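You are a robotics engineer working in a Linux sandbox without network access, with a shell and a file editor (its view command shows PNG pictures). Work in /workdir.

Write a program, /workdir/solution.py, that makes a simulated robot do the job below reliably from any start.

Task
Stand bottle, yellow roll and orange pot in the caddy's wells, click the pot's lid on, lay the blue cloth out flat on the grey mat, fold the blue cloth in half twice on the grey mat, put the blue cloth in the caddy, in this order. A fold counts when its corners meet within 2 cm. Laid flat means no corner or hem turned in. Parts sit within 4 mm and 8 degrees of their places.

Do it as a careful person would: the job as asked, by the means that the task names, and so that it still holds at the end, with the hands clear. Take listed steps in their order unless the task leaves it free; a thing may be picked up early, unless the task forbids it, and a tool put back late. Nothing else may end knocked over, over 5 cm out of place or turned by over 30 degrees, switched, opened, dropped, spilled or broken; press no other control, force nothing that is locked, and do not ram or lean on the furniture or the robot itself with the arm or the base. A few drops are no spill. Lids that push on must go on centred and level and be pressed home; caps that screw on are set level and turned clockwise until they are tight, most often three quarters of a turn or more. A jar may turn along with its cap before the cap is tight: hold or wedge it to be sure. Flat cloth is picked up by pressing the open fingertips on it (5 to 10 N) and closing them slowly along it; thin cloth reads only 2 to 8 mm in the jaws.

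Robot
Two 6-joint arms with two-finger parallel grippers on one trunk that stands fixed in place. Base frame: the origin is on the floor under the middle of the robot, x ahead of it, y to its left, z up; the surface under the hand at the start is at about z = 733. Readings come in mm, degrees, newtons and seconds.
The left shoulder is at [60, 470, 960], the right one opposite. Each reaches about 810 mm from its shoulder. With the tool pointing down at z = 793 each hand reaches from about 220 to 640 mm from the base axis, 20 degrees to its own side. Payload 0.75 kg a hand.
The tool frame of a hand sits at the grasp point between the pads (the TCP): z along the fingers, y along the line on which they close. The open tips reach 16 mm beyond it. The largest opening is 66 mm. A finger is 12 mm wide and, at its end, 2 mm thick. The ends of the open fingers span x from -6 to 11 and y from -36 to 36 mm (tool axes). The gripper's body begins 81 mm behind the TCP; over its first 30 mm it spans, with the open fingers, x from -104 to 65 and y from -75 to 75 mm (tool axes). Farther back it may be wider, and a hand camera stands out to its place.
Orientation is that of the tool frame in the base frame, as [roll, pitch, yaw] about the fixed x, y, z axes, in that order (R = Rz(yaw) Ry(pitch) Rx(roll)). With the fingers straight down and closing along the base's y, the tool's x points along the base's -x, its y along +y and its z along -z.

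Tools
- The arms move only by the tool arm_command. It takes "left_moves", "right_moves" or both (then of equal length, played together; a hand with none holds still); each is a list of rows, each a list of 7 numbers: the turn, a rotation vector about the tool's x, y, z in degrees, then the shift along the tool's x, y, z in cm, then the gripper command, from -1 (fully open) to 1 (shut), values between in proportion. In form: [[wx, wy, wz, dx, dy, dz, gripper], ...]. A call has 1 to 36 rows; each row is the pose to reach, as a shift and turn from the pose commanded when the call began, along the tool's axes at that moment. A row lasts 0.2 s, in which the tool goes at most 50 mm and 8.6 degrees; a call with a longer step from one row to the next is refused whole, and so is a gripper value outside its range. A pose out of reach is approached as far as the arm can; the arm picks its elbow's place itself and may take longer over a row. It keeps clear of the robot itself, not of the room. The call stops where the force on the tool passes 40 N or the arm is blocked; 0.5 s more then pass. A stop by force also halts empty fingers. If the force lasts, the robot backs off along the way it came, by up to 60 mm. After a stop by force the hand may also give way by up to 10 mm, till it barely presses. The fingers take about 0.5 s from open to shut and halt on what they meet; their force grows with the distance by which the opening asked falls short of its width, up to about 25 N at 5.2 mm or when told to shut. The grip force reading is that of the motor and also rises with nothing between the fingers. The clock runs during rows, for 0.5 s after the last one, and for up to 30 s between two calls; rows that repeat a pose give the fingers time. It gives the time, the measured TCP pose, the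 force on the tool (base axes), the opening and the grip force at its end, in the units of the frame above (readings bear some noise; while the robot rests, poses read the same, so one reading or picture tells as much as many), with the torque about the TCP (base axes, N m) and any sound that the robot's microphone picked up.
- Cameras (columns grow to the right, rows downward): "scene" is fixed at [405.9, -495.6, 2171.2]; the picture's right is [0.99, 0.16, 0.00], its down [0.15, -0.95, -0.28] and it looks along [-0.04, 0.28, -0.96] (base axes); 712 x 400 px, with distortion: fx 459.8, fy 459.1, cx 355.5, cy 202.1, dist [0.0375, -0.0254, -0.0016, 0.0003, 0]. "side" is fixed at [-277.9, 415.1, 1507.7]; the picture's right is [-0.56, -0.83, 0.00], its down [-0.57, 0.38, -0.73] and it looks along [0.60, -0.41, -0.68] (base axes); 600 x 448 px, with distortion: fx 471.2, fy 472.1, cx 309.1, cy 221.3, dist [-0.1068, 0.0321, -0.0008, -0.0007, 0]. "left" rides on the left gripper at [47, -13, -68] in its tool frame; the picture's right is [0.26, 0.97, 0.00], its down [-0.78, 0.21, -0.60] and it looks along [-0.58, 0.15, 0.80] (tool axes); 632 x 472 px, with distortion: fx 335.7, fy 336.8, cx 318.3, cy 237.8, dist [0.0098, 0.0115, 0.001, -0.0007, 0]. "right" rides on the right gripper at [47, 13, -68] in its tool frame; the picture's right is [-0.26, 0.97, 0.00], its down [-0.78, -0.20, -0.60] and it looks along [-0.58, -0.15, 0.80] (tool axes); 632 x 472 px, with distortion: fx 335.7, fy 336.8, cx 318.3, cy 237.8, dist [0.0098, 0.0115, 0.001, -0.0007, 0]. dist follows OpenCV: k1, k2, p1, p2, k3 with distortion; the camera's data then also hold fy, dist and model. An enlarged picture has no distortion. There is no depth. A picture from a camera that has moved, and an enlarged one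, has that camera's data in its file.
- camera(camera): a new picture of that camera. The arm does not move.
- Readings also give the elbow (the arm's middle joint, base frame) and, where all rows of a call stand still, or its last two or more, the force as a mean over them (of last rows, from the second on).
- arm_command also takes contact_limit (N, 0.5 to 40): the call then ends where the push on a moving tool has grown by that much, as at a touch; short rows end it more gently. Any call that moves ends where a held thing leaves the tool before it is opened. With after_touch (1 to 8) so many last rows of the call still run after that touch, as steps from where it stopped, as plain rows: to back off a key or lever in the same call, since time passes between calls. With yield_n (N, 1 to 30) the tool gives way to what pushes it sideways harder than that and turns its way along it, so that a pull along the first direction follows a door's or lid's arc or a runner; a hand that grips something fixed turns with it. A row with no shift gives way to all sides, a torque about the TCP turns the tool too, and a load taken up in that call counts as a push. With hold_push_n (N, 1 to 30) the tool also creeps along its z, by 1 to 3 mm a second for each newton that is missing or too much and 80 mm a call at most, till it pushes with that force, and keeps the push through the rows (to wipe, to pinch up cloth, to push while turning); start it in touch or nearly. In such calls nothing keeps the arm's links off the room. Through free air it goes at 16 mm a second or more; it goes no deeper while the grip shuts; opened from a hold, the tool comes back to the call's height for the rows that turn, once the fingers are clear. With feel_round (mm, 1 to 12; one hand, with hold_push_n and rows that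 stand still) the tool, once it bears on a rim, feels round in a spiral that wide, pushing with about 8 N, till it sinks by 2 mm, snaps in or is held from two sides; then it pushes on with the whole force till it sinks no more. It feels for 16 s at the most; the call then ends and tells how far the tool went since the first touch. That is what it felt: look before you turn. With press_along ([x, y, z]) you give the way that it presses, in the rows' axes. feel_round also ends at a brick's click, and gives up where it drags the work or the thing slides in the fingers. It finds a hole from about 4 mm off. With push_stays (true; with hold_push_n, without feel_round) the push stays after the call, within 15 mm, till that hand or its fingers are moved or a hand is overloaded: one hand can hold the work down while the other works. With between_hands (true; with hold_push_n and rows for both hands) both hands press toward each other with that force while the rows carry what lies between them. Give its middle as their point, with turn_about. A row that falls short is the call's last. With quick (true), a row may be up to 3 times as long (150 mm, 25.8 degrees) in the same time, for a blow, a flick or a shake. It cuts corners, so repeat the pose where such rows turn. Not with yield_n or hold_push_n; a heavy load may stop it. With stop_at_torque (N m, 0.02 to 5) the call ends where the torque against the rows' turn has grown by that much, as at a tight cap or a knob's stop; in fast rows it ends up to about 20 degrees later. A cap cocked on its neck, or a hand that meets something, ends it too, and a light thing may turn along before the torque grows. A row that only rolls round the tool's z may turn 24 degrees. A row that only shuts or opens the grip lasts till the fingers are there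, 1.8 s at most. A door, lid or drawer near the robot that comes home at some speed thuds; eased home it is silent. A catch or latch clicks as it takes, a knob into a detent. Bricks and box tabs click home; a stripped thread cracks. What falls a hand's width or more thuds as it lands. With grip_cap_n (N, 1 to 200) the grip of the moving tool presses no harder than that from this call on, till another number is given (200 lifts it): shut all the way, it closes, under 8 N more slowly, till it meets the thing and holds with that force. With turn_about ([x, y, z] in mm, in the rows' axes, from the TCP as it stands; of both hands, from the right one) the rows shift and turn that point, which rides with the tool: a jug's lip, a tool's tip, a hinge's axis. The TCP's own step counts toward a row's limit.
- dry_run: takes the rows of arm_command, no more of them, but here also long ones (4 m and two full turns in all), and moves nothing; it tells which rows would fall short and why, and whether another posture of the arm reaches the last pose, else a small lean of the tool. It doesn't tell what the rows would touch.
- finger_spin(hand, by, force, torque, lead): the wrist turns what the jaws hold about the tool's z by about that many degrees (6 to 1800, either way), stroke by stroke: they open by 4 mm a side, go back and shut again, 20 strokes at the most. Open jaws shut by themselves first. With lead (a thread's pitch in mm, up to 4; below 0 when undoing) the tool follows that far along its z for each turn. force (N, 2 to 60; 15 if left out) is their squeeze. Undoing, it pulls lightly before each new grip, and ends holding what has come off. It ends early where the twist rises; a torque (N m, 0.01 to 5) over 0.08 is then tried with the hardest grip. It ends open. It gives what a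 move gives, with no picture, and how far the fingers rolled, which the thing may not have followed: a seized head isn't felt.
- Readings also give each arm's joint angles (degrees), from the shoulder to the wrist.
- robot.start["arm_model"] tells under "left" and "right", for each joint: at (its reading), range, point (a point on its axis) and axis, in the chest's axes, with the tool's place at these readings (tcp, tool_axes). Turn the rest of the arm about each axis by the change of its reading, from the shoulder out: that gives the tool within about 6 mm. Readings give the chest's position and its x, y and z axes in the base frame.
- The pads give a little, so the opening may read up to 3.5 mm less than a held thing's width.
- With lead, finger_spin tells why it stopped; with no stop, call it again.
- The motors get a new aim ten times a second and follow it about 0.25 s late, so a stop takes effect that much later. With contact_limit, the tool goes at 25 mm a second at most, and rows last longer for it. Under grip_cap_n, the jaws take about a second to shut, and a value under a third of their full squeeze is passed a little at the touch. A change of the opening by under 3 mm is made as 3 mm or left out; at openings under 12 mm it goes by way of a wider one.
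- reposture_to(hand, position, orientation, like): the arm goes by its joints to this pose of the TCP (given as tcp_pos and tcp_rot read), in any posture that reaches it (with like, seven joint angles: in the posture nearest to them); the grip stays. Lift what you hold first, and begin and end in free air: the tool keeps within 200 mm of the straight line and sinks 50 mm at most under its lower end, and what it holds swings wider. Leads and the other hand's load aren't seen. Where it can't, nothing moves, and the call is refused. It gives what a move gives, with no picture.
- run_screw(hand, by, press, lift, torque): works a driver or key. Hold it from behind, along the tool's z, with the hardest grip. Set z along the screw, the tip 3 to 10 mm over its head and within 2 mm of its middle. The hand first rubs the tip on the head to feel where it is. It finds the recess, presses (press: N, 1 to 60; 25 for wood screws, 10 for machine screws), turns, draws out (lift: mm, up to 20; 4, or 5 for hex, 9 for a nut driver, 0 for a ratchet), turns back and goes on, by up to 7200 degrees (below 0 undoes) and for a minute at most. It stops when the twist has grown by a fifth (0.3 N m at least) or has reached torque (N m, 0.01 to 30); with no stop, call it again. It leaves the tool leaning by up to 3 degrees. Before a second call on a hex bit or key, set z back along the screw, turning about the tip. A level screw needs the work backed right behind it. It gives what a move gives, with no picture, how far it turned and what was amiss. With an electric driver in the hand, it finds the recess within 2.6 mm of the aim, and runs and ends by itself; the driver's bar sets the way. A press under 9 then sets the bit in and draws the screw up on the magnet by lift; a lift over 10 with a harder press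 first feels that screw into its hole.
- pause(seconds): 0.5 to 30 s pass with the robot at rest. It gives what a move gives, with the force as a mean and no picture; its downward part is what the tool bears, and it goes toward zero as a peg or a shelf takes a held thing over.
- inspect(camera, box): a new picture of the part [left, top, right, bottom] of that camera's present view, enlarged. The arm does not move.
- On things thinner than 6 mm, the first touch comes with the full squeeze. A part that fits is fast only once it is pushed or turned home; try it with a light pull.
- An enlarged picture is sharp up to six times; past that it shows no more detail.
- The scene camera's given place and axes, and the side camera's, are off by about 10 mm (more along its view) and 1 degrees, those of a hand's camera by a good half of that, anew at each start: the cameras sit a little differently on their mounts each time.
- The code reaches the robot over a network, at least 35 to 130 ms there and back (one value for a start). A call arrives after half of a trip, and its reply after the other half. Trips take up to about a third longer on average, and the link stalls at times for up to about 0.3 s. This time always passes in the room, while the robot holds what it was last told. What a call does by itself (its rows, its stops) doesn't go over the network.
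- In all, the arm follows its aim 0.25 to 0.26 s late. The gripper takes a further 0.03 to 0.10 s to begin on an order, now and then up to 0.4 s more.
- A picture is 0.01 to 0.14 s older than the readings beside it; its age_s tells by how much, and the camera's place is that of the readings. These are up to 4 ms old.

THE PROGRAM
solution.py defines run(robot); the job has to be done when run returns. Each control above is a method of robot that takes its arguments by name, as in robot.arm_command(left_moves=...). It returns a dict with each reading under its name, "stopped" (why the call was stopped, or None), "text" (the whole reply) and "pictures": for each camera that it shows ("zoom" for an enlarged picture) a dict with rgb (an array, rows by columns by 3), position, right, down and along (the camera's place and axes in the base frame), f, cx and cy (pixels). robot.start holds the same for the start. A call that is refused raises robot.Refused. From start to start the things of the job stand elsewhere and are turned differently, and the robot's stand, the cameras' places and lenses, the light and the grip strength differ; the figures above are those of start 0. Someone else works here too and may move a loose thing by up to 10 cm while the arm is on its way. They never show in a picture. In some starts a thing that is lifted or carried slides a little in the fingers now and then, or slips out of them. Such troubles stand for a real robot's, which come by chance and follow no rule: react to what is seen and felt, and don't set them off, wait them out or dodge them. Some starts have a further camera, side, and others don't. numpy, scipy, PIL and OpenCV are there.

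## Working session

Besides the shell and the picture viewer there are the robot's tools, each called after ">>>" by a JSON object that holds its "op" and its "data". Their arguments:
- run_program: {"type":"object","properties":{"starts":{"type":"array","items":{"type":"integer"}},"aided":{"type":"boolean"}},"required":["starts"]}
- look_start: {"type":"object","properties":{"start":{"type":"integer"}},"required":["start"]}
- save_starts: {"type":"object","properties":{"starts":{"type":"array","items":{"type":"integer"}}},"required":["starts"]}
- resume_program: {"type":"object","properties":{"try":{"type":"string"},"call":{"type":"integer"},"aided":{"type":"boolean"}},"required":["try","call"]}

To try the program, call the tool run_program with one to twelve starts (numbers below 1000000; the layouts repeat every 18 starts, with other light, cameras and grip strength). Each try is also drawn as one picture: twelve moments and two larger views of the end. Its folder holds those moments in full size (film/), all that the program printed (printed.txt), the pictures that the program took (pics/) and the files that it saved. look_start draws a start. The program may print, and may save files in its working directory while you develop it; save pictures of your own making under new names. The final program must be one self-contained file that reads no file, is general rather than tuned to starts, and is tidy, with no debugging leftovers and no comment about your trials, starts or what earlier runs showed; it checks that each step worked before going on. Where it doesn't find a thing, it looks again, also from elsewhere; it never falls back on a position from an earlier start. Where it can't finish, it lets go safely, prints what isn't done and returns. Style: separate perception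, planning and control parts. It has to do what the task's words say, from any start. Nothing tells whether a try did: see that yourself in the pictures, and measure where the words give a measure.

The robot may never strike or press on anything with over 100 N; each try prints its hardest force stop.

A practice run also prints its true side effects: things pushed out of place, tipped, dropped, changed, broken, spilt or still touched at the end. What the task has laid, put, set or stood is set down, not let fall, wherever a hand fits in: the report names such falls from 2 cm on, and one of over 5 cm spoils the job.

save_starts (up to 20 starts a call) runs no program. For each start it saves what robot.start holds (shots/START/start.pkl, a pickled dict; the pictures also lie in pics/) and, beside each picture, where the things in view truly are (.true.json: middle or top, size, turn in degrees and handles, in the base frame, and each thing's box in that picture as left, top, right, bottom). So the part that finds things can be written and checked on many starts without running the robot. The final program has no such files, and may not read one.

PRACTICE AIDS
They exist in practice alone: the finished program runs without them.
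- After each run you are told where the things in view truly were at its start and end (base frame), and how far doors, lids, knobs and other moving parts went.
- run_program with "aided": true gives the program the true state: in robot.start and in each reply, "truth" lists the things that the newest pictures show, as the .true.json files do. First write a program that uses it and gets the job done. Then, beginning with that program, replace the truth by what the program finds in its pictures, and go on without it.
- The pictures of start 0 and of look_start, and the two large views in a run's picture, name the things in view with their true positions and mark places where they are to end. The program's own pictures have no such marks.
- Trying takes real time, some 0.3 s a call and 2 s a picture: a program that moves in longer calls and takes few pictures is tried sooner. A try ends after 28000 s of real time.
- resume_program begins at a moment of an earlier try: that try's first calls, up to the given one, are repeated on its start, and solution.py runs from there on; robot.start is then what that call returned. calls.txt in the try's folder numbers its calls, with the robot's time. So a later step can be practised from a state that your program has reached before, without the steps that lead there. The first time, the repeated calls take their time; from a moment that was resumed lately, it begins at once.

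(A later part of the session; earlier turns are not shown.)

```bash
cd /workdir; cat src/00_head.py src/30_cloth_sight.py src/90_job.py
```

```text
"""Pack the cleaning caddy.

The bottle, the roll and the pot are stood in their wells, the lid is clicked on,
and the cloth is spread on the mat, folded twice and laid in the caddy's tray.
Lengths are in mm, angles in degrees, forces in N.
"""
import itertools
import math

import cv2
import numpy as np
from scipy import ndimage
from scipy.optimize import least_squares
from scipy.spatial.transform import Rotation

TABLE_Z = 730.0
MAT_Z = 733.0
MAT_SIDE = 370.0
TIP_REACH = 16.0
TIPS = np.array([1.1, 0.0, TIP_REACH])
PADS = np.array([1.1, 0.0, 8.0])
FULL_OPENING = 66.0
# Cuts through a finger, in tool axes: z, least and greatest x, least and greatest distance from the jaw's face.
FINGER_SECTIONS = ((TIP_REACH, -4, 6.2, 0, 2), (1, -9.3, 9.1, 0.5, 9.5), (-14, -14.5, 12, 1, 17),
                   (-30, -20.5, 15, 2, 23), (-45, -26, 18, 3, 28))


class Failure(Exception):
    """A step that could not be done."""


# =============================================================================
# Perception: the cloth's outline
# =============================================================================

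CLOTH_SIDE = 293.0
CLOTH_Z = 735.0


class Corner:
    """A point of an outline, with the ways that the outline goes on from it."""

    def __init__(self, index, point, ahead, behind):
        self.index, self.point = index, point
        self.angle = (bearing(behind) - bearing(ahead)) % 360
        self.inward = heading(bearing(ahead) + self.angle / 2)


class Cloth:
    """The cloth as it shows from above: its outline runs anticlockwise, a point every mm."""

    def __init__(self, outline):
        closed = np.concatenate([outline, outline[:1]])
        gone = np.concatenate([[0], np.cumsum(np.linalg.norm(np.diff(closed, axis=0), axis=1))])
        self.outline = np.stack([np.interp(np.arange(0, gone[-1]), gone, closed[:, k]) for k in (0, 1)], 1)
        moments = cv2.moments(self.outline.astype(np.float32))
        self.centre = np.array([moments["m10"], moments["m01"]]) / moments["m00"]
        self.spread = moments["m00"] / CLOTH_SIDE ** 2

    def depth(self, xy):
        """How far the point lies inside the outline."""
        return cv2.pointPolygonTest(self.outline.astype(np.float32), (float(xy[0]), float(xy[1])), True)

    def entry(self, xy, way):
        """Where the line through xy enters the cloth."""
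        steps = np.arange(-25.0, 40.0)
        inside = [self.depth(xy + step * way) > 0 for step in steps]
        return xy + steps[np.argmax(inside)] * way if any(inside) else xy

    def corner_at(self, index, span=30):
        near = self.outline[(index + np.arange(-span, span + 1)) % len(self.outline)]
        ahead, behind = (unit(part.mean(0) - near[span]) for part in (near[-span // 2:], near[:span // 2]))
        return Corner(index, near[span], ahead, behind)

    def corners(self, widest=135.0, span=22):
        """The outline's points, sharpest first."""
        ahead, behind = (np.roll(self.outline, shift, 0) - self.outline for shift in (-span, span))
        angles = np.degrees(np.arctan2(*behind.T[::-1]) - np.arctan2(*ahead.T[::-1])) % 360
        angles = ndimage.gaussian_filter1d(angles, 1.5, mode="wrap")
        sharpest = (angles == ndimage.minimum_filter1d(angles, span + 1, mode="wrap")) & (angles < widest)
        return sorted((self.corner_at(index) for index in np.flatnonzero(sharpest)), key=lambda corner: corner.angle)

    def between(self, first, last):
        """The outline from one corner on to another."""
        return np.roll(self.outline, -first.index, 0)[:(last.index - first.index) % len(self.outline) + 1]

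    def straight(self, corner, sense):
        """The outline from a corner on, anticlockwise for a sense of 1, as far as it runs straight."""
        points = self.outline[(corner.index + sense * np.arange(int(CLOTH_SIDE))) % len(self.outline)]
        for count in range(30, len(points), 3):
            if np.abs((points[8:count] - points[8]) @ left_of(unit(points[count] - points[8]))).max() > 4.5:
                break
        return points[:count - 6]

    def farthest_from(self, point):
        return self.corner_at(np.linalg.norm(self.outline - point, axis=1).argmax())

    def line_near(self, start, end, within):
        """A point and the direction of the straight line that best fits the outline beside a stretch."""
        along, offsets = unit(end - start), self.outline - start
        beside = (np.abs(offsets @ along - norm(end - start) / 2) < norm(end - start) / 2)
        beside &= np.abs(offsets @ left_of(along)) < within
        if beside.sum() < 10:
            return start, along
        line = cv2.fitLine(self.outline[beside].astype(np.float32), cv2.DIST_HUBER, 1.5, 0.01, 0.01).ravel()
        return line[2:].astype(float), line[:2] * np.sign(line[:2] @ along)


def crossing(first, second):
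    (a, along_a), (b, along_b) = first, second
    slant = along_a @ left_of(along_b)
    return a + along_a * ((b - a) @ left_of(along_b)) / slant if abs(slant) > 0.1 else (a + b) / 2


class Quad:
    """Four straight sides fitted to an outline; the corners run anticlockwise from the near right one."""

    def __init__(self, cloth):
        self.cloth = cloth
        box = cv2.boxPoints(cv2.minAreaRect(cloth.outline.astype(np.float32))).astype(float)
        corners = np.array(sorted(box, key=lambda corner: (bearing(corner - box.mean(0)) + 180) % 360))
        self.corners = np.roll(corners, -corners.sum(1).argmin(), 0)
        for within in (45, 25, 15):
            lines = [cloth.line_near(a + 0.12 * (b - a), b + 0.12 * (a - b), within)
                     for a, b in map(self.side, range(4))]
            self.corners = np.array([crossing(lines[k - 1], lines[k]) for k in range(4)])
        self.corners = np.array([self._sharpened(k) for k in range(4)])
        self.lengths = np.array([norm(b - a) for a, b in map(self.side, range(4))])
        ways = [bearing(b - a) for a, b in map(self.side, range(4))]
        self.skew = max(abs(wrap(ways[k] - ways[k - 1] - 90)) for k in range(4))
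        self.blunt = np.array([-cloth.depth(corner) for corner in self.corners])
        self.waviness = max(abs(cloth.depth(point)) for k in range(4) for point in np.linspace(*self.side(k), 21)[2:-2])

    def side(self, k):
        """Side 0 is the right one, 1 the far one, 2 the left one and 3 the near one."""
        return self.corners[k % 4], self.corners[(k + 1) % 4]

    def dents(self):
        """Where the outline falls short of each corner and each side: by how much, the point and the way in."""
        dents = [(blunt, corner, unit(self.corners.mean(0) - corner)) for blunt, corner in zip(self.blunt, self.corners)]
        for a, b in map(self.side, range(4)):
            point = min(np.linspace(a, b, 21)[2:-2], key=self.cloth.depth)
            dents.append((-self.cloth.depth(point), point, left_of(unit(b - a))))
        return dents

    def _sharpened(self, k):
        """The corner where the ends of its two sides would meet, unless a part of it is missing."""
        corner = self.corners[k]
        ways = [unit(self.corners[(k + step) % 4] - corner) for step in (1, -1)]
        nearer = crossing(*[self.cloth.line_near(corner + 22 * way, corner + 75 * way, 15) for way in ways])
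        return nearer if norm(nearer - corner) < 9 else corner


def cloth_field(view):
    """An image that is over 1 on the blue cloth, in light and shade alike."""
    image = balanced(view)
    return (image[..., 2] - image[..., 0]) / (image[..., 2] + 0.04) * (colour_field(view, "blue") > 0.3) / 0.36


def find_corner(view, near, ahead, outward, z=CLOTH_Z):
    """How far a corner's hem lies ahead of the point and its side outward of it; nan for what doesn't show."""
    steps = np.arange(-45.0, 45.0, 0.5)
    pixels = view.project(at_height(near + steps[:, None, None] * ahead + steps[:, None] * outward, z))
    shown = view.shows(pixels)
    blue = ndimage.binary_opening(shown & (sample(cloth_field(view), pixels) > 1), iterations=2)

    def border(blue, shown, start, end):
        last = len(steps) - 1 - blue[::-1].argmax(0)
        bare = shown[np.minimum(last + 4, len(steps) - 1), np.arange(len(steps))] & (last < len(steps) - 4)
        good = blue.any(0) & bare & (steps > start) & (steps < end)
        return float(np.median(steps[last[good]])) if good.sum() > 6 else np.nan

    side = border(blue.T, shown.T, -12, 12)
    hem = border(blue, shown, np.nan_to_num(side) - 40, np.nan_to_num(side) - 6)
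    return np.array([hem, border(blue.T, shown.T, hem - 13, hem - 3)])


def cloth_share(view, points):
    """The share of the points that the picture shows on blue cloth."""
    pixels = view.project(points)
    shown = view.shows(pixels)
    return float((sample(cloth_field(view), pixels)[shown] > 1).mean()) if shown.any() else 0.0


def find_cloth(view, low, high, z=CLOTH_Z):
    """The largest blue patch of the part of the plan, or None."""
    plan, grid = plan_image(view, cloth_field(view), low, high, 1.0, z)
    patches, count = ndimage.label(ndimage.binary_opening(plan > 1, iterations=2))
    sizes = np.bincount(patches.ravel(), minlength=2)[1:]
    if sizes.max() < 0.08 * CLOTH_SIDE ** 2:
        return None
    patch = ndimage.binary_dilation(patches == sizes.argmax() + 1, iterations=3, mask=plan > 1)
    fine = cv2.resize(cv2.GaussianBlur(patch.astype(np.float32), (0, 0), 1.0), None, fx=3, fy=3)
    contours = cv2.findContours((fine > 0.45).astype(np.uint8), cv2.RETR_EXTERNAL, cv2.CHAIN_APPROX_NONE)[0]
    outline = grid[0, 0] + (max(contours, key=len)[:, 0, ::-1] - 1) / 3
    outline = ndimage.gaussian_filter1d(outline, 2.0, axis=0, mode="wrap")
    return Cloth(outline if cv2.contourArea(outline.astype(np.float32), True) > 0 else outline[::-1])


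# =============================================================================
# The job
# =============================================================================

def let_go(rig):
    """Set down whatever the hands hold where it is, and take them away."""
    for arm in rig.arms:
        arm.start_afresh(arm.command)
        if ClothHands.holds(arm):
            down = shifted(arm.aim, UP * (CLOTH_Z + 5 - arm.tips[2]))
            rig.go(arm, within_reach(arm, down), speed=60, contact_limit=12)
            rig.set_opening([arm], min(arm.opening + 25, FULL_OPENING), pressing=True)
    park(rig)


def pack_caddy(rig, undone):
    """Do the steps in their order, striking each off the list once it is seen to be done."""
    table = Table(rig, calibrate(rig))
    stower = Stower(rig, table)
    table.survey()
    for part in PARTS:
        stower.stow(part)
        undone.remove(part.name)
    ClothWork(rig, table).pack()
    undone.remove("cloth")
    table.survey()
    for part in PARTS:
        undone.append(part.name)
        stower.stow(part)
        undone.remove(part.name)


def run(robot):
    rig, undone = Rig(robot), [part.name for part in PARTS] + ["cloth"]
    try:
        pack_caddy(rig, undone)
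        print("The caddy is packed")
    except Exception as trouble:
        print(f"Stopped: {trouble}. Not in the caddy as asked: {', '.join(undone)}")
        try:
            let_go(rig)
        except robot.Refused as refusal:
            print(f"The hands could not be taken away: {refusal}")
```

```bash
cd /workdir; cat src/40_planning.py src/50_control.py
```

```text
# =============================================================================
# Planning: room for the hands
# =============================================================================

WALL_BEYOND_MAT = 35.0
# The gripper's rail, the box on its front, its camera and the wrist, in tool axes.
HAND_BOXES = np.array([((-32, 32), (-75, 75), (-115, -78)), ((-126, -32), (-32, 32), (-150, -90)),
                       ((32, 73), (-30, 30), (-100, -56)), ((-45, 45), (-45, 45), (-230, -111))], float)
HAND_BODY = np.concatenate([box_points(*box, 30) for box in HAND_BOXES])


def finger_points(opening):
    return np.array([[x, side * (opening / 2 + y), z] for side in (1, -1)
                     for z, x0, x1, y0, y1 in FINGER_SECTIONS for x in (x0, x1) for y in (y0, y1)])


def room_between(poses):
    """The gap between the bodies of two hands."""
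    if len(poses) < 2:
        return np.inf
    points = np.concatenate([apply(inverse(a) @ b, HAND_BODY) for a, b in itertools.permutations(poses)])[:, None]
    return np.linalg.norm(points - np.clip(points, HAND_BOXES[..., 0], HAND_BOXES[..., 1]), axis=2).min()


def trunk_clearance(pose):
    """How far the hand is in front of the room that the robot keeps round its stand."""
    body = apply(pose, HAND_BODY)
    return (body[:, 0] - 185 + 0.8 * np.maximum(body[:, 2] - 860, 0)).min()


class Obstacles:
    """What stands on the table, as upright posts (x, y, radius, top), and the wall behind it."""

    def __init__(self, mat, posts=()):
        self.mat, self.posts = mat, np.array([(0, 0, 0, 0), *posts], float)

    def clearance(self, points):
        beside = np.linalg.norm(points[:, None, :2] - self.posts[:, :2], axis=2) - self.posts[:, 2]
        return min(np.maximum(beside, points[:, 2:] - self.posts[:, 3]).min(), self.wall_clearance(points))

    def wall_clearance(self, points):
        return MAT_SIDE / 2 + WALL_BEYOND_MAT - self.mat.local(points)[:, 0].max()

    def hand_clearance(self, pose, opening):
        body = apply(pose, HAND_BODY)
        return min(self.clearance(np.concatenate([body, apply(pose, finger_points(opening))])),
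                   body[:, 2].min() - MAT_Z)

    def top(self, xy, radius):
        """The highest thing within the radius of each point of the plan."""
        near = np.linalg.norm(xy[..., None, :] - self.posts[:, :2], axis=-1) < self.posts[:, 2] + radius
        return np.where(near, self.posts[:, 3], MAT_Z).max(-1, initial=MAT_Z)

    def low_way(self, start, goal, radius, leg=45.0):
        """Stops on a way from start to goal that passes over as little as it can, at the heights to clear."""
        share = np.linspace(0, 1, 17)[:, None]
        vias = np.concatenate([[[(start + goal[:2]) / 2]], plan_grid((270, -460), (620, 470), 25).reshape(-1, 1, 2)])
        ways = np.concatenate([start + share[:-1] * (vias - start), vias + share * (goal[:2] - vias)], 1)
        steps = np.linalg.norm(np.diff(ways, axis=1, prepend=ways[:, :1]), axis=2)
        ends = np.minimum(np.linalg.norm(ways - start, axis=2), np.linalg.norm(ways - goal[:2], axis=2))
        tops = np.array([self.top(way, radius + np.minimum(3 + 0.5 * end, 22)[:, None]) for way, end in zip(ways, ends)])
        best = (steps * (1 + (tops - MAT_Z) / 6)).sum(1).argmin()
        gone, tops = np.cumsum(steps[best]), tops[best]
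        tops[-1] = max(tops[-1], goal[2])
        stops = np.linspace(0, gone[-1], 2 + int(gone[-1] / leg))
        return np.array([[*(np.interp(stop, gone, ways[best, :, k]) for k in (0, 1)),
                          tops[np.abs(gone - stop) < stops[1] + 5].max()] for stop in stops])

    def free_spot(self, near, radius):
        """The nearest place of the plan where a part stands clear of all else, wholly on the mat or wholly off it."""
        spots = (near + plan_grid((-200, -200), (201, 201), 8)).reshape(-1, 2)
        local = self.mat.local(spots)
        free = (self.top(spots, radius + 30) == MAT_Z) & (np.abs(np.abs(local).max(1) - MAT_SIDE / 2) > radius + 4)
        free &= (spots[:, 0] > 275) & (local[:, 0] < 120) & (np.abs(local[:, 1]) < 430)
        return spots[(np.linalg.norm(spots - near, axis=1) + 1000 * ~free).argmin()]

    def raised(self, pose, opening, room=8.0):
        """The hand's pose, lifted till the hand clears what stands on the table."""
        wanted = min(room, self.hand_clearance(shifted(pose, 150 * UP), opening) - 0.1)
        while self.hand_clearance(pose, opening) < wanted:
            pose = shifted(pose, 5 * UP)
        return pose


def within_reach(arm, pose, slack=8.0):
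    """The pose, drawn towards the shoulder if the arm is too short for it."""
    lack = slack - arm.kinematics.slack(pose)
    return shifted(pose, -max(lack, 0.0) * unit(arm.kinematics.shoulder_to_wrist(pose)))


# =============================================================================
# Planning: taking and placing the round parts
# =============================================================================

def part_opening(part):
    return min(part.grip_width + 24.0, FULL_OPENING)


def grasp_pose(part, pose, yaw, lean):
    """The hand's pose on the part, leaning by so many degrees along its yaw."""
    hand = hand_pose(apply(pose, part.grip_height * UP), yaw, lean * heading(yaw))
    return shifted(hand, -hand[:3, :3] @ PADS)


def best_yaw(arm, part, foot, lean, obstacles, opening, facing):
    """The cost and the yaw of the roomiest hold on the part standing at foot."""
    azimuth, best = arm.kinematics.azimuth(foot), (np.inf, None)
    for yaw in azimuth + np.arange(-150.0, 151.0, 10.0):
        pose = grasp_pose(part, frame(foot), yaw, lean)
        if arm.kinematics.reaches(pose) and arm.kinematics.reaches(shifted(pose, 40 * UP), 4):
            room = obstacles.hand_clearance(pose, opening)
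            cost = 0.4 * max(0.0, 17 - room) ** 2 + 0.03 * abs(yaw - azimuth) + 0.08 * abs(wrap(yaw - facing))
            if room > 2 and cost < best[0]:
                best = (cost, yaw)
    return best


def plan_transfer(arm, part, foot, goal, obstacles, facing=None):
    """The hand's yaw for taking the part, its lean, and its yaw at the goal; None if the arm can't do it."""
    best, broadside = (np.inf, None), bearing(goal - foot) + 90
    for lean in (0, 6, 12, 18, 25, 32):
        if lean < best[0]:
            taking = best_yaw(arm, part, foot, lean, obstacles, part_opening(part), broadside)
            placing = best_yaw(arm, part, goal, lean, obstacles, part.grip_width + 10,
                               broadside if facing is None else facing)
            if lean + taking[0] + placing[0] < best[0]:
                best = (lean + taking[0] + placing[0], (taking[1], lean, placing[1]))
    return best[1]


def plan_righting(arm, part, pose, obstacles):
    """Yaw and lean for taking a lying part, half way to the lean that will stand it up; None if the arm can't."""
    along = bearing(pose[:2, 2])
    for yaw, lean in ((along, -38), (along + 180, 38), (along, -28), (along + 180, 28)):
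        hand = grasp_pose(part, pose, yaw, lean)
        if arm.kinematics.reaches(hand) and obstacles.hand_clearance(hand, part_opening(part)) > 0:
            return yaw, lean, None
    return None


def relay_spot(mat, obstacles):
    """A free place on the mat that both arms reach."""
    spots = np.array([mat.point(x, y) for x, y in plan_grid((-140, -140), (0, 141), 10).reshape(-1, 2)])
    spots = spots[obstacles.top(spots, 75) == MAT_Z]
    if not len(spots):
        raise Failure("there is no room on the mat to pass a part from hand to hand")
    return at_height(spots[np.linalg.norm(spots - [335, 0], axis=1).argmin()], MAT_Z)


class Hold:
    """A part in a hand."""

    def __init__(self, arm, part, pose):
        self.arm, self.part, self.grip = arm, part, inverse(arm.pose) @ pose
        self.first_grip = self.grip

    @property
    def pose(self):
        return self.arm.pose @ self.grip

    @property
    def foot(self):
        return self.pose[:3, 3]

    @property
    def lost(self):
        return self.arm.opening < 0.4 * self.part.grip_width

    @property
    def loose(self):
        """Whether the part has slid or swung too far to be trusted."""
        swung = math.degrees(math.acos(min(1.0, self.grip[:3, 2] @ self.first_grip[:3, 2])))
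        at_pads = [apply(inverse(grip), PADS) for grip in (self.grip, self.first_grip)]
        return swung > 12 or norm(at_pads[0][:2]) > 6 or abs(at_pads[0][2] - at_pads[1][2]) > 8

    def hand_for(self, foot, yaw):
        """The hand's pose that has the part upright with its foot at the point."""
        axes = hand_pose(foot, yaw)[:3, :3]
        axes = swing(axes @ self.grip[:3, 2], UP) @ axes
        return frame(foot - axes @ self.grip[:3, 3], axes)


def righting_yaw(hold, spot, obstacles):
    """The yaw nearest to the present one at which the hand can stand its part on the spot."""
    arm = hold.arm
    now = yaw_and_lean(arm.aim)[0]
    for turn in sorted(range(-180, 180, 10), key=abs):
        pose = hold.hand_for(spot, now + turn)
        if arm.kinematics.reaches(pose) and obstacles.hand_clearance(pose, arm.opening + 20) > 4:
            return now + turn
    return now


# =============================================================================
# Control: arms and cameras
# =============================================================================

class Arm:
    """What is known of one arm: its model, its last readings and what it was last told."""

    def __init__(self, name, start):
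        self.name, self.side = name, 1 if name == "left" else -1
        chest = frame(start["chest position"], np.array(start["chest axes"], float).T)
        self.kinematics = Kinematics(start["arm_model"][name], chest)
        self.read(start)
        self.start_afresh(self.read_pose)
        self.aim_opening = min(self.opening, FULL_OPENING)
        self.mount = inverse(self.read_pose) @ given_pose(start["pictures"][name])

    def read(self, reply):
        axes = Rotation.from_euler("xyz", reply[self.name + "_tcp_rot"], degrees=True).as_matrix()
        self.read_pose = frame(reply[self.name + "_tcp_pos"], axes)
        self.joints = np.array(reply[self.name + "_joint angles"], float)[Kinematics.JOINTS]
        self.opening = float(reply[self.name + "_gripper_width"])
        self.force = np.array(reply.get(self.name + "_mean force", reply[self.name + "_wrist_force"]), float)

    @property
    def pose(self):
        return self.kinematics.true_pose(self.read_pose, self.joints)

    @property
    def position(self):
        return self.pose[:3, 3]

    @property
    def tips(self):
        return apply(self.pose, TIPS)

    def start_afresh(self, command):
        """The motors have been given a new aim by something else than rows."""
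        self.command, self.aim = command, self.pose
        self.drive, self.bias = np.zeros(6), np.zeros(6)

    def next_command(self, pose):
        """The command that takes the tool on to the pose, each joint led by what friction holds it back."""
        solve = self.kinematics.solve
        self.drive = np.clip(self.drive + wrap(solve(pose) - solve(self.aim)) / 0.12, -1, 1)
        self.aim = pose
        lever = norm(self.kinematics.shoulder_to_wrist(pose)[:2])
        friction = np.array([0.24, 0.08 + 0.001 * lever, 0.3, 0.12, 0.04, 0.26])
        return self.kinematics.motor_pose(pose, self.drive * friction + self.bias)

    def learn_sag(self):
        """In free air, what the tool lacks of its aim is added to the commands to come."""
        error = wrap(self.kinematics.solve(self.aim) - self.kinematics.solve(self.pose))
        self.bias, self.aim = np.clip(self.bias + error, -2.5, 2.5), self.pose

    def forget_creep(self):
        """In free air again, after the tool has crept on by itself to keep up a push."""
        self.aim, self.bias = self.pose, np.zeros(6)
        self.command = self.next_command(self.aim)

    def between(self, start, end, share):
        """A pose on the straight way, turning the way that keeps the wrist within its range."""
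        (yaw0, lean0), (yaw1, lean1) = yaw_and_lean(start), yaw_and_lean(end)
        yaw0, yaw1 = (self.unwound(yaw, pose) for yaw, pose in ((yaw0, start), (yaw1, end)))
        return hand_pose(start[:3, 3] + share * (end[:3, 3] - start[:3, 3]),
                         yaw0 + share * (yaw1 - yaw0), lean0 + share * (lean1 - lean0))

    def unwound(self, yaw, pose):
        azimuth = self.kinematics.azimuth(pose[:3, 3] - self.kinematics.hand * pose[:3, 2])
        return azimuth + wrap(yaw - azimuth)


class Rig:
    """The robot's controls, in true poses of the base frame."""

    ROWS = 36

    def __init__(self, robot):
        self.robot = robot
        self.left, self.right = Arm("left", robot.start), Arm("right", robot.start)
        self.arms = (self.left, self.right)
        self.fixed_views = {name: View(picture) for name, picture in robot.start["pictures"].items()
                            if name in ("scene", "side")}
        self.heard = ""

    def other(self, arm):
        return self.right if arm is self.left else self.left

    def _take(self, reply):
        self.reply = reply
        self.heard += " ".join(line for line in reply["text"].lower().splitlines() if line.startswith("heard"))
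        for arm in self.arms:
            arm.read(reply)
        return reply

    def play(self, tracks, pressing=False, **options):
        """Play rows of (pose, opening) for each arm; False if the robot cut them short."""
        rows = self._within_row_limits({arm: [(arm.next_command(pose), opening) for pose, opening in track]
                                        for arm, track in tracks.items()})
        for first in range(0, len(next(iter(rows.values()))), self.ROWS):
            parts = {arm: commands[first:first + self.ROWS] for arm, commands in rows.items()}
            moves = {arm.name + "_moves": [self._row(arm.command, *row) for row in part] for arm, part in parts.items()}
            reply = self._take(self.robot.arm_command(**moves, **options))
            for arm, part in parts.items():
                arm.command, arm.aim_opening = part[-1]
            if reply["stopped"] or "out of reach" in reply["text"]:
                for arm in tracks:
                    arm.start_afresh(arm.read_pose)
                return False
        if not pressing and "hold_push_n" not in options:
            for arm in tracks:
                arm.learn_sag()
        return True

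    @staticmethod
    def _within_row_limits(rows):
        short = {arm: [] for arm in rows}
        for k in range(len(next(iter(rows.values())))):
            steps = {arm: (rows[arm][k - 1][0] if k else arm.command, *rows[arm][k]) for arm in rows}
            count = max(1, math.ceil(max(max(np.divide(pose_gap(a, b), (48.0, 8.3))) for a, b, _ in steps.values())))
            for arm, (a, b, opening) in steps.items():
                short[arm] += [(blend(a, b, (n + 1) / count), opening) for n in range(count)]
        return short

    def reposture(self, arm, pose):
        """Go to the pose by the joints, ending elbow up with the wrist unflipped."""
        command = arm.kinematics.motor_pose(pose)
        like = np.insert(arm.kinematics.solve(pose), 2, 0.0)
        angles = Rotation.from_matrix(command[:3, :3]).as_euler("xyz", degrees=True)
        self._take(self.robot.reposture_to(hand=arm.name, position=command[:3, 3].tolist(),
                                           orientation=angles.tolist(), like=like.tolist()))
        arm.start_afresh(command)

    @staticmethod
    def _row(origin, command, opening):
        step = inverse(origin) @ command
        grip = float(np.clip(1 - 2 * opening / FULL_OPENING, -1, 1))
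        return [*map(float, rotation_vector(step[:3, :3])), *map(float, step[:3, 3] / 10), grip]

    def move(self, ways, speed=200.0, opening=None, rest=0, **options):
        """Move arms together along straight lines through equally many poses each."""
        ways = {arm: [arm.aim] + (way if isinstance(way, list) else [way]) for arm, way in ways.items()}
        tracks = {arm: [] for arm in ways}
        for leg in range(len(next(iter(ways.values()))) - 1):
            rows = 0
            for arm, way in ways.items():
                start, end = way[leg], way[leg + 1]
                quarters = [arm.between(start, end, share) for share in np.linspace(0, 1, 5)]
                distance, angle = 4 * np.max([pose_gap(a, b) for a, b in zip(quarters, quarters[1:])], 0)
                rows = max(rows, math.ceil(distance / (0.2 * speed) - 1e-6), math.ceil(angle / 7.0 - 1e-3))
            for arm, way in ways.items():
                width = arm.aim_opening if opening is None else opening
                tracks[arm] += [(arm.between(way[leg], way[leg + 1], (k + 1) / rows), width) for k in range(rows)]
        for arm, way in ways.items():
            tracks[arm] += [(way[-1], arm.aim_opening if opening is None else opening)] * (rest + (not tracks[arm]))
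        return self.play(tracks, **options)

    def settle(self, goals, tolerance=1.0, tries=4):
        """Work off what friction and sag leave between the tools and their goals."""
        for _ in range(tries):
            ways = {arm: goal for arm, goal in goals.items()
                    if max(np.divide(pose_gap(arm.pose, goal), (1.0, 0.6))) > tolerance}
            if not ways or not self.move(ways, speed=60, rest=2):
                break

    def go(self, arm, way, tolerance=None, **options):
        done = self.move({arm: way}, **options)
        if done and tolerance:
            self.settle({arm: way[-1] if isinstance(way, list) else way}, tolerance)
        return done

    def travel(self, goals, height=905.0, **options):
        """Take the tools to their goals over the top of all that stands on the table."""
        ways = {}
        for arm, goal in goals.items():
            ends = [within_reach(arm, shifted(pose, UP * max(0.0, height - pose[2, 3]))) for pose in (arm.aim, goal)]
            ways[arm] = ends + [goal]
        return self.move(ways, **options)

    def touch_down(self, poses, push):
        """Set the fingertips on the work where the poses have them, and press."""
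        hover = {arm: shifted(pose, 16 * UP) for arm, pose in poses.items()}
        self.move(hover, rest=1)
        self.settle(hover, 1.5)
        self.move({arm: shifted(pose, 5 * UP) for arm, pose in poses.items()}, speed=40, pressing=True)
        self.play({arm: [(arm.aim, arm.aim_opening)] * 8 for arm in poses}, hold_push_n=push)

    def lift_off(self, poses):
        """End a push by going to the poses."""
        self.move(poses, speed=60, rest=1, pressing=True)
        for arm in poses:
            arm.forget_creep()

    def set_opening(self, arms, opening, rows=1, **options):
        """Bring the jaws to the opening, over so many rows."""
        return self.play({arm: [(arm.aim, width) for width in np.linspace(arm.aim_opening, opening, rows + 1)[1:]]
                          for arm in arms}, **options)

    def pause(self, seconds):
        self._take(self.robot.pause(seconds=seconds))

    def hand_view(self, arm):
        view = View(self.robot.camera(camera=arm.name)["pictures"][arm.name], arm.pose @ arm.mount)
        hide_fingers(view, arm.pose, arm.opening)
        return view

    def glimpse(self, arm):
        picture = self.robot.camera(camera=arm.name)["pictures"][arm.name]
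        return Glimpse(View(picture), arm.read_pose, arm.joints, arm.opening)

    def overview(self, camera="scene"):
        return View(self.robot.camera(camera=camera)["pictures"][camera], self.fixed_views[camera].pose)

    def close_up(self, points, camera="scene"):
        """An enlarged picture from a fixed camera of the part that holds the points."""
        whole = self.fixed_views[camera]
        pixels = whole.project(points)
        low = np.clip(pixels.min(0) - 3, 0, whole.size - 20)
        high = np.clip(pixels.max(0) + 3, low + 20, whole.size)
        reply = self.robot.inspect(camera=camera, box=[int(v) for v in (*low, *high)])
        return View(reply["pictures"]["zoom"], whole.pose)
```

```bash
cd /workdir; cat dev/multi.py; cat dev/rec.py; cat dev/a1.py
```

```text
exec(open('/workdir/dev/cw.py').read())
import json
_run=run; _cal=calibrate; TURNS=16; ROUNDS=3; TRIALS=True; PLACES=(0,70,135,200,277,0,102,168,232)
def rec(kind,**k):
    with open('rec.jsonl','a') as f: f.write(json.dumps(dict(kind=kind,n=SHOT['rig'].robot.n,round=SHOT.get('round'),**{a:np.asarray(b).round(1).tolist() if isinstance(b,np.ndarray) else b for a,b in k.items()}))+'\n')
def run(robot):
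    robot=Spy(robot); g=globals(); t0=time.time()
    def cal(rig):
        mat=_cal(rig); watch_cloth(rig,mat); SHOT['rig']=rig; SHOT['M']=mat; return mat
    g['calibrate']=cal
    TC=lambda: true_corners(SHOT['rig'],SHOT['M'])[0]
    def look_rec(w,kind,**k):
        q=Quad(w.look()); rec(kind,C=TC(),quad=q.corners,view=SHOT['name'],blunt=q.blunt,wav=float(q.waviness),**k); return q
    old=Fold.aim_again
    def aim(s,cloth):
        was=s.target.copy(); old(s,cloth); log('     aim',(s.target-was).round().tolist()); os.remove('a_%s.png'%SHOT['name'])
        rec('drawn',C=TC(),target=s.target,tips=np.array([a.tips for a in SHOT['rig'].arms]),open=[a.opening for a in SHOT['rig'].arms])
    Fold.aim_again=aim
    wrap_log(None,'find_corner',lambda r,v,*a:save_view(v,'c_%03d'%robot.n))
    wrap_log(ClothWork,'_follow',lambda r,w,f,bar:(robot.n,r.tolist(),f.lifts))
    rel=ClothHands.release
    def release(h,arms,along,*a):
        f=SHOT.pop('fold',None)
        if f:
            c=f.target.mean(0); hw=norm(f.target[0]-f.target[1])/2+35
            C=plan_shot(h.rig,SHOT['M'],c-(180,hw),c+(40,hw),'held'); rec('held',C=C,target=f.target,tips=np.array([a.tips for a in arms]),lifts=f.lifts,layers=f.layers,view='w_%03d'%robot.n)
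        rel(h,arms,along,*a)
    ClothHands.release=release
    fo=ClothWork._fold
    def _fold(w,f): SHOT['fold']=f; return fo(w,f)
    ClothWork._fold=_fold
    def folded(w,sides):
        kind={(HALF_SIDE,CLOTH_SIDE):'fold1',(CLOTH_SIDE,HALF_SIDE):'turned'}.get(sides,'fold2')
        q=look_rec(w,kind); C=TC(); d=np.sort([norm(a-b) for a,b in itertools.combinations(C,2)]); gap=d[-1] if kind=='fold2' else d[1]
        log('RESULT',kind,'%.0f'%gap,'judged',is_folded(q,sides)); return q if gap<(35 if kind=='fold2' else 26) else None
    ClothWork._folded=folded
    def stow(h,s):
        def T(tag): h.rig.robot.camera(camera='scene'); rec(tag,C=TC(),tips=s.pinch.arm.tips,way=s.way,lean=yaw_and_lean(s.arm.pose)[1],plean=int(s.pinch.lean),pturn=float(wrap(s.yaw-s.way)),sway=Stowing.SWAY,room=float(s._room(s.lean)),open=s.arm.opening)
        stops=s.way_in()
        if h.carry(s.way_over(),speed=120):
            T('hanging'); h.carry(stops[:-2],speed=70); h.carry(stops[-2:],speed=70); h.rig.settle(stops[-1],3.0,tries=2); T('in')
        h.release([s.arm],heading(s.way),-10.0)
    ClothHands.stow=stow
    RNG=np.random.default_rng(int(abs(robot.start['left_tcp_pos'][0]*10+robot.start['right_tcp_pos'][1]*1000)+time.time()))
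    OPTS=[(2.3,18,0,-6),(1.5,18,0,-6),(1.5,18,3,-6),(2.3,18,0,-14),(1.5,21,4,-12),(1.2,24,None,0)]
    def option(j,o):
        h0,d,dl,dip=OPTS[o]; j.__init__(j.edge,j.way,d); j.THICKNESS=h0
        j.roll=j.level if dl is None else lambda w:np.interp(d-w,(2+dl,7+dl,max(d-7,7+dl),d),(j.level(max(w,d-2-dl)),dip,dip,6))
        return j
    cl=ClothHands._close
    def _close(h,ps,height):
        f=SHOT.get('f2')
        if f and f.pinches[f.end] in ps:
            o=SHOT['o']=int(RNG.integers(5)); option(f.pinches[f.end].jaws,o); log('OPTION',o)
        cl(h,ps,height)
    ClothHands._close=_close
    fp=Fold.plan
    def fplan(f,*a):
        r=fp(f,*a); SHOT['f2']=f if r and f.layers==2 else None; return r
    Fold.plan=fplan
    cs=cloth_share
    def share(v,P):
        r=cs(v,P)
        if SHOT.get('f2') and not SHOT.get('trial'): f=SHOT['f2']; p=f.pinches[f.end]; rec('check',o=SHOT['o'],share=r,open=p.arm.opening,lean=int(p.lean),C=TC(),tips=p.arm.tips)
        return r
    g['cloth_share']=share
    def trials(w,q,end):
        SHOT['trial']=1; H=w.hands; rig=w.rig; a=rig.arms[end]; o=int(RNG.integers(6))
        for k,place in enumerate(PLACES):
            q=quiet_look(w); ob=w.table.obstacles(); o=(o+1)%6
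            near=q.corners[3 if end==0 else 0]; far=q.corners[2 if end==0 else 1]; closed=q.corners[0 if end==0 else 3]
            al=unit(closed-near) if place==0 else unit(far-near); pt=near+(place or 16)*al
            j=option(hem_jaws(q.cloth,pt,al)[0][1],o); ps=plan_pinches(a,[(0,j)],bearing(al)+180 if place==0 else 0,ob)
            if not ps: continue
            p=ps[0][1]; C0=TC(); opens=[]
            n0=robot.n; H._close([p],880); opens.append(a.opening); calls=robot.n-n0
            rig.lift_off({a:p.lifted_pose()}); share=cloth_share(rig.hand_view(a),j.swept()); tipshot(rig,a,'o%d p%d %s %.2f'%(o,place,opens,share)); shot='t_%03d'%robot.n
            robot.camera(camera='scene'); C1=TC(); tips=a.tips; H.put_back([p]); robot.camera(camera='scene')
            rec('trial',o=o,place=place,opens=opens,lifted=a.opening,share=share,lean=int(p.lean),C0=C0,C1=C1,C2=TC(),tips=tips,edge=j.edge,way=j.way,shot=shot,calls=calls)
        w.look()
    def pack(w):
        for n in range(ROUNDS):
            SHOT['round']=n; SHOT['folding']=0; keep_state(w.rig,w.table,'heap%d'%n); q=w.spread(TURNS); keep_state(w.rig,w.table,'flat%d'%n); SHOT['folding']=1
            end=uncovered_end(q); rec('flat',C=TC(),quad=q.corners,end=end,view=SHOT['name'])
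            if n==ROUNDS-1 and TRIALS:
                q=w.fold(q,1,end); q=q and w.turn(q,end)
                if q: trials(w,q,end)
                break
            q=w.fold_twice(q,end)
            if q:
                Stowing.SWAY=float(RNG.choice([0,35])); keep_state(w.rig,w.table,'folded%d'%n); r=w.stow(q,end); q=look_rec(w,'stowed',caddy=w.table.caddy.pose.round(3).tolist(),ok=bool(r),end=end)
                log('RESULT stow %.0f'%max(norm(a-b) for a,b in itertools.combinations(TC(),2)),r,'overhang %.0f'%overhang(q.cloth,w.table.caddy))
            if time.time()-t0>2600: break
    ClothWork.pack=pack
    pc=pack_caddy
    def pk(*a):
        try: pc(*a)
        except Exception:
            import traceback; log(traceback.format_exc()); raise
    g['pack_caddy']=pk
    _run(robot); log('END',robot.n,round(time.time()-t0))
import json,glob,sys,numpy as np,itertools
sys.path.insert(0,'/workdir/dev')
from sol import *
np.set_printoptions(precision=0,suppress=True,linewidth=220)
def rounds(run):
    for d in sorted(glob.glob('/workdir/runs/%s_start*'%run),key=lambda d:int(d.split('start')[1])):
        R={}
        for l in open(d+'/rec.jsonl'):
            r=json.loads(l); r={k:np.array(v) if isinstance(v,list) else v for k,v in r.items()}; R.setdefault(r['round'],{}).setdefault(r['kind'],[]).append(r)
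        for k,v in R.items(): yield d,d.split('start')[1]+'.%s'%k,v
gap=lambda C:max(norm(a-b) for a,b in itertools.combinations(C,2))
I=lambda x:str(np.round(x).astype(int).tolist()).replace(' ','')
from rec import *
for d,n,R in rounds(sys.argv[1]):
    if 'stowed' not in R: continue
    s=R['stowed'][0]; c=apply(s['caddy'],at_height(TRAY_CENTRE,0)); h=R.get('hanging',[None])[0]
    if not h: print(n,'no hang'); continue
    F=inverse(plan_pose(c[:2],h['way'],734)); i=R['in'][0]
    print(n,s['view'],'e%d sw%d pl%d'%(s['end'],h['sway'],h['plean']),'op',h['open'],'rm%d'%h['room'],'gaps',I([gap(R['fold2'][0]['C']),gap(h['C']),gap(i['C']),gap(s['C'])]),'hang',I(apply(F,h['C'].mean(0))-apply(F,h['tips'])),'hl',I(F[:2,:2]@h['lean']),'tips',I(apply(F,i['tips'])),'end',I(apply(F,s['C'])))
```

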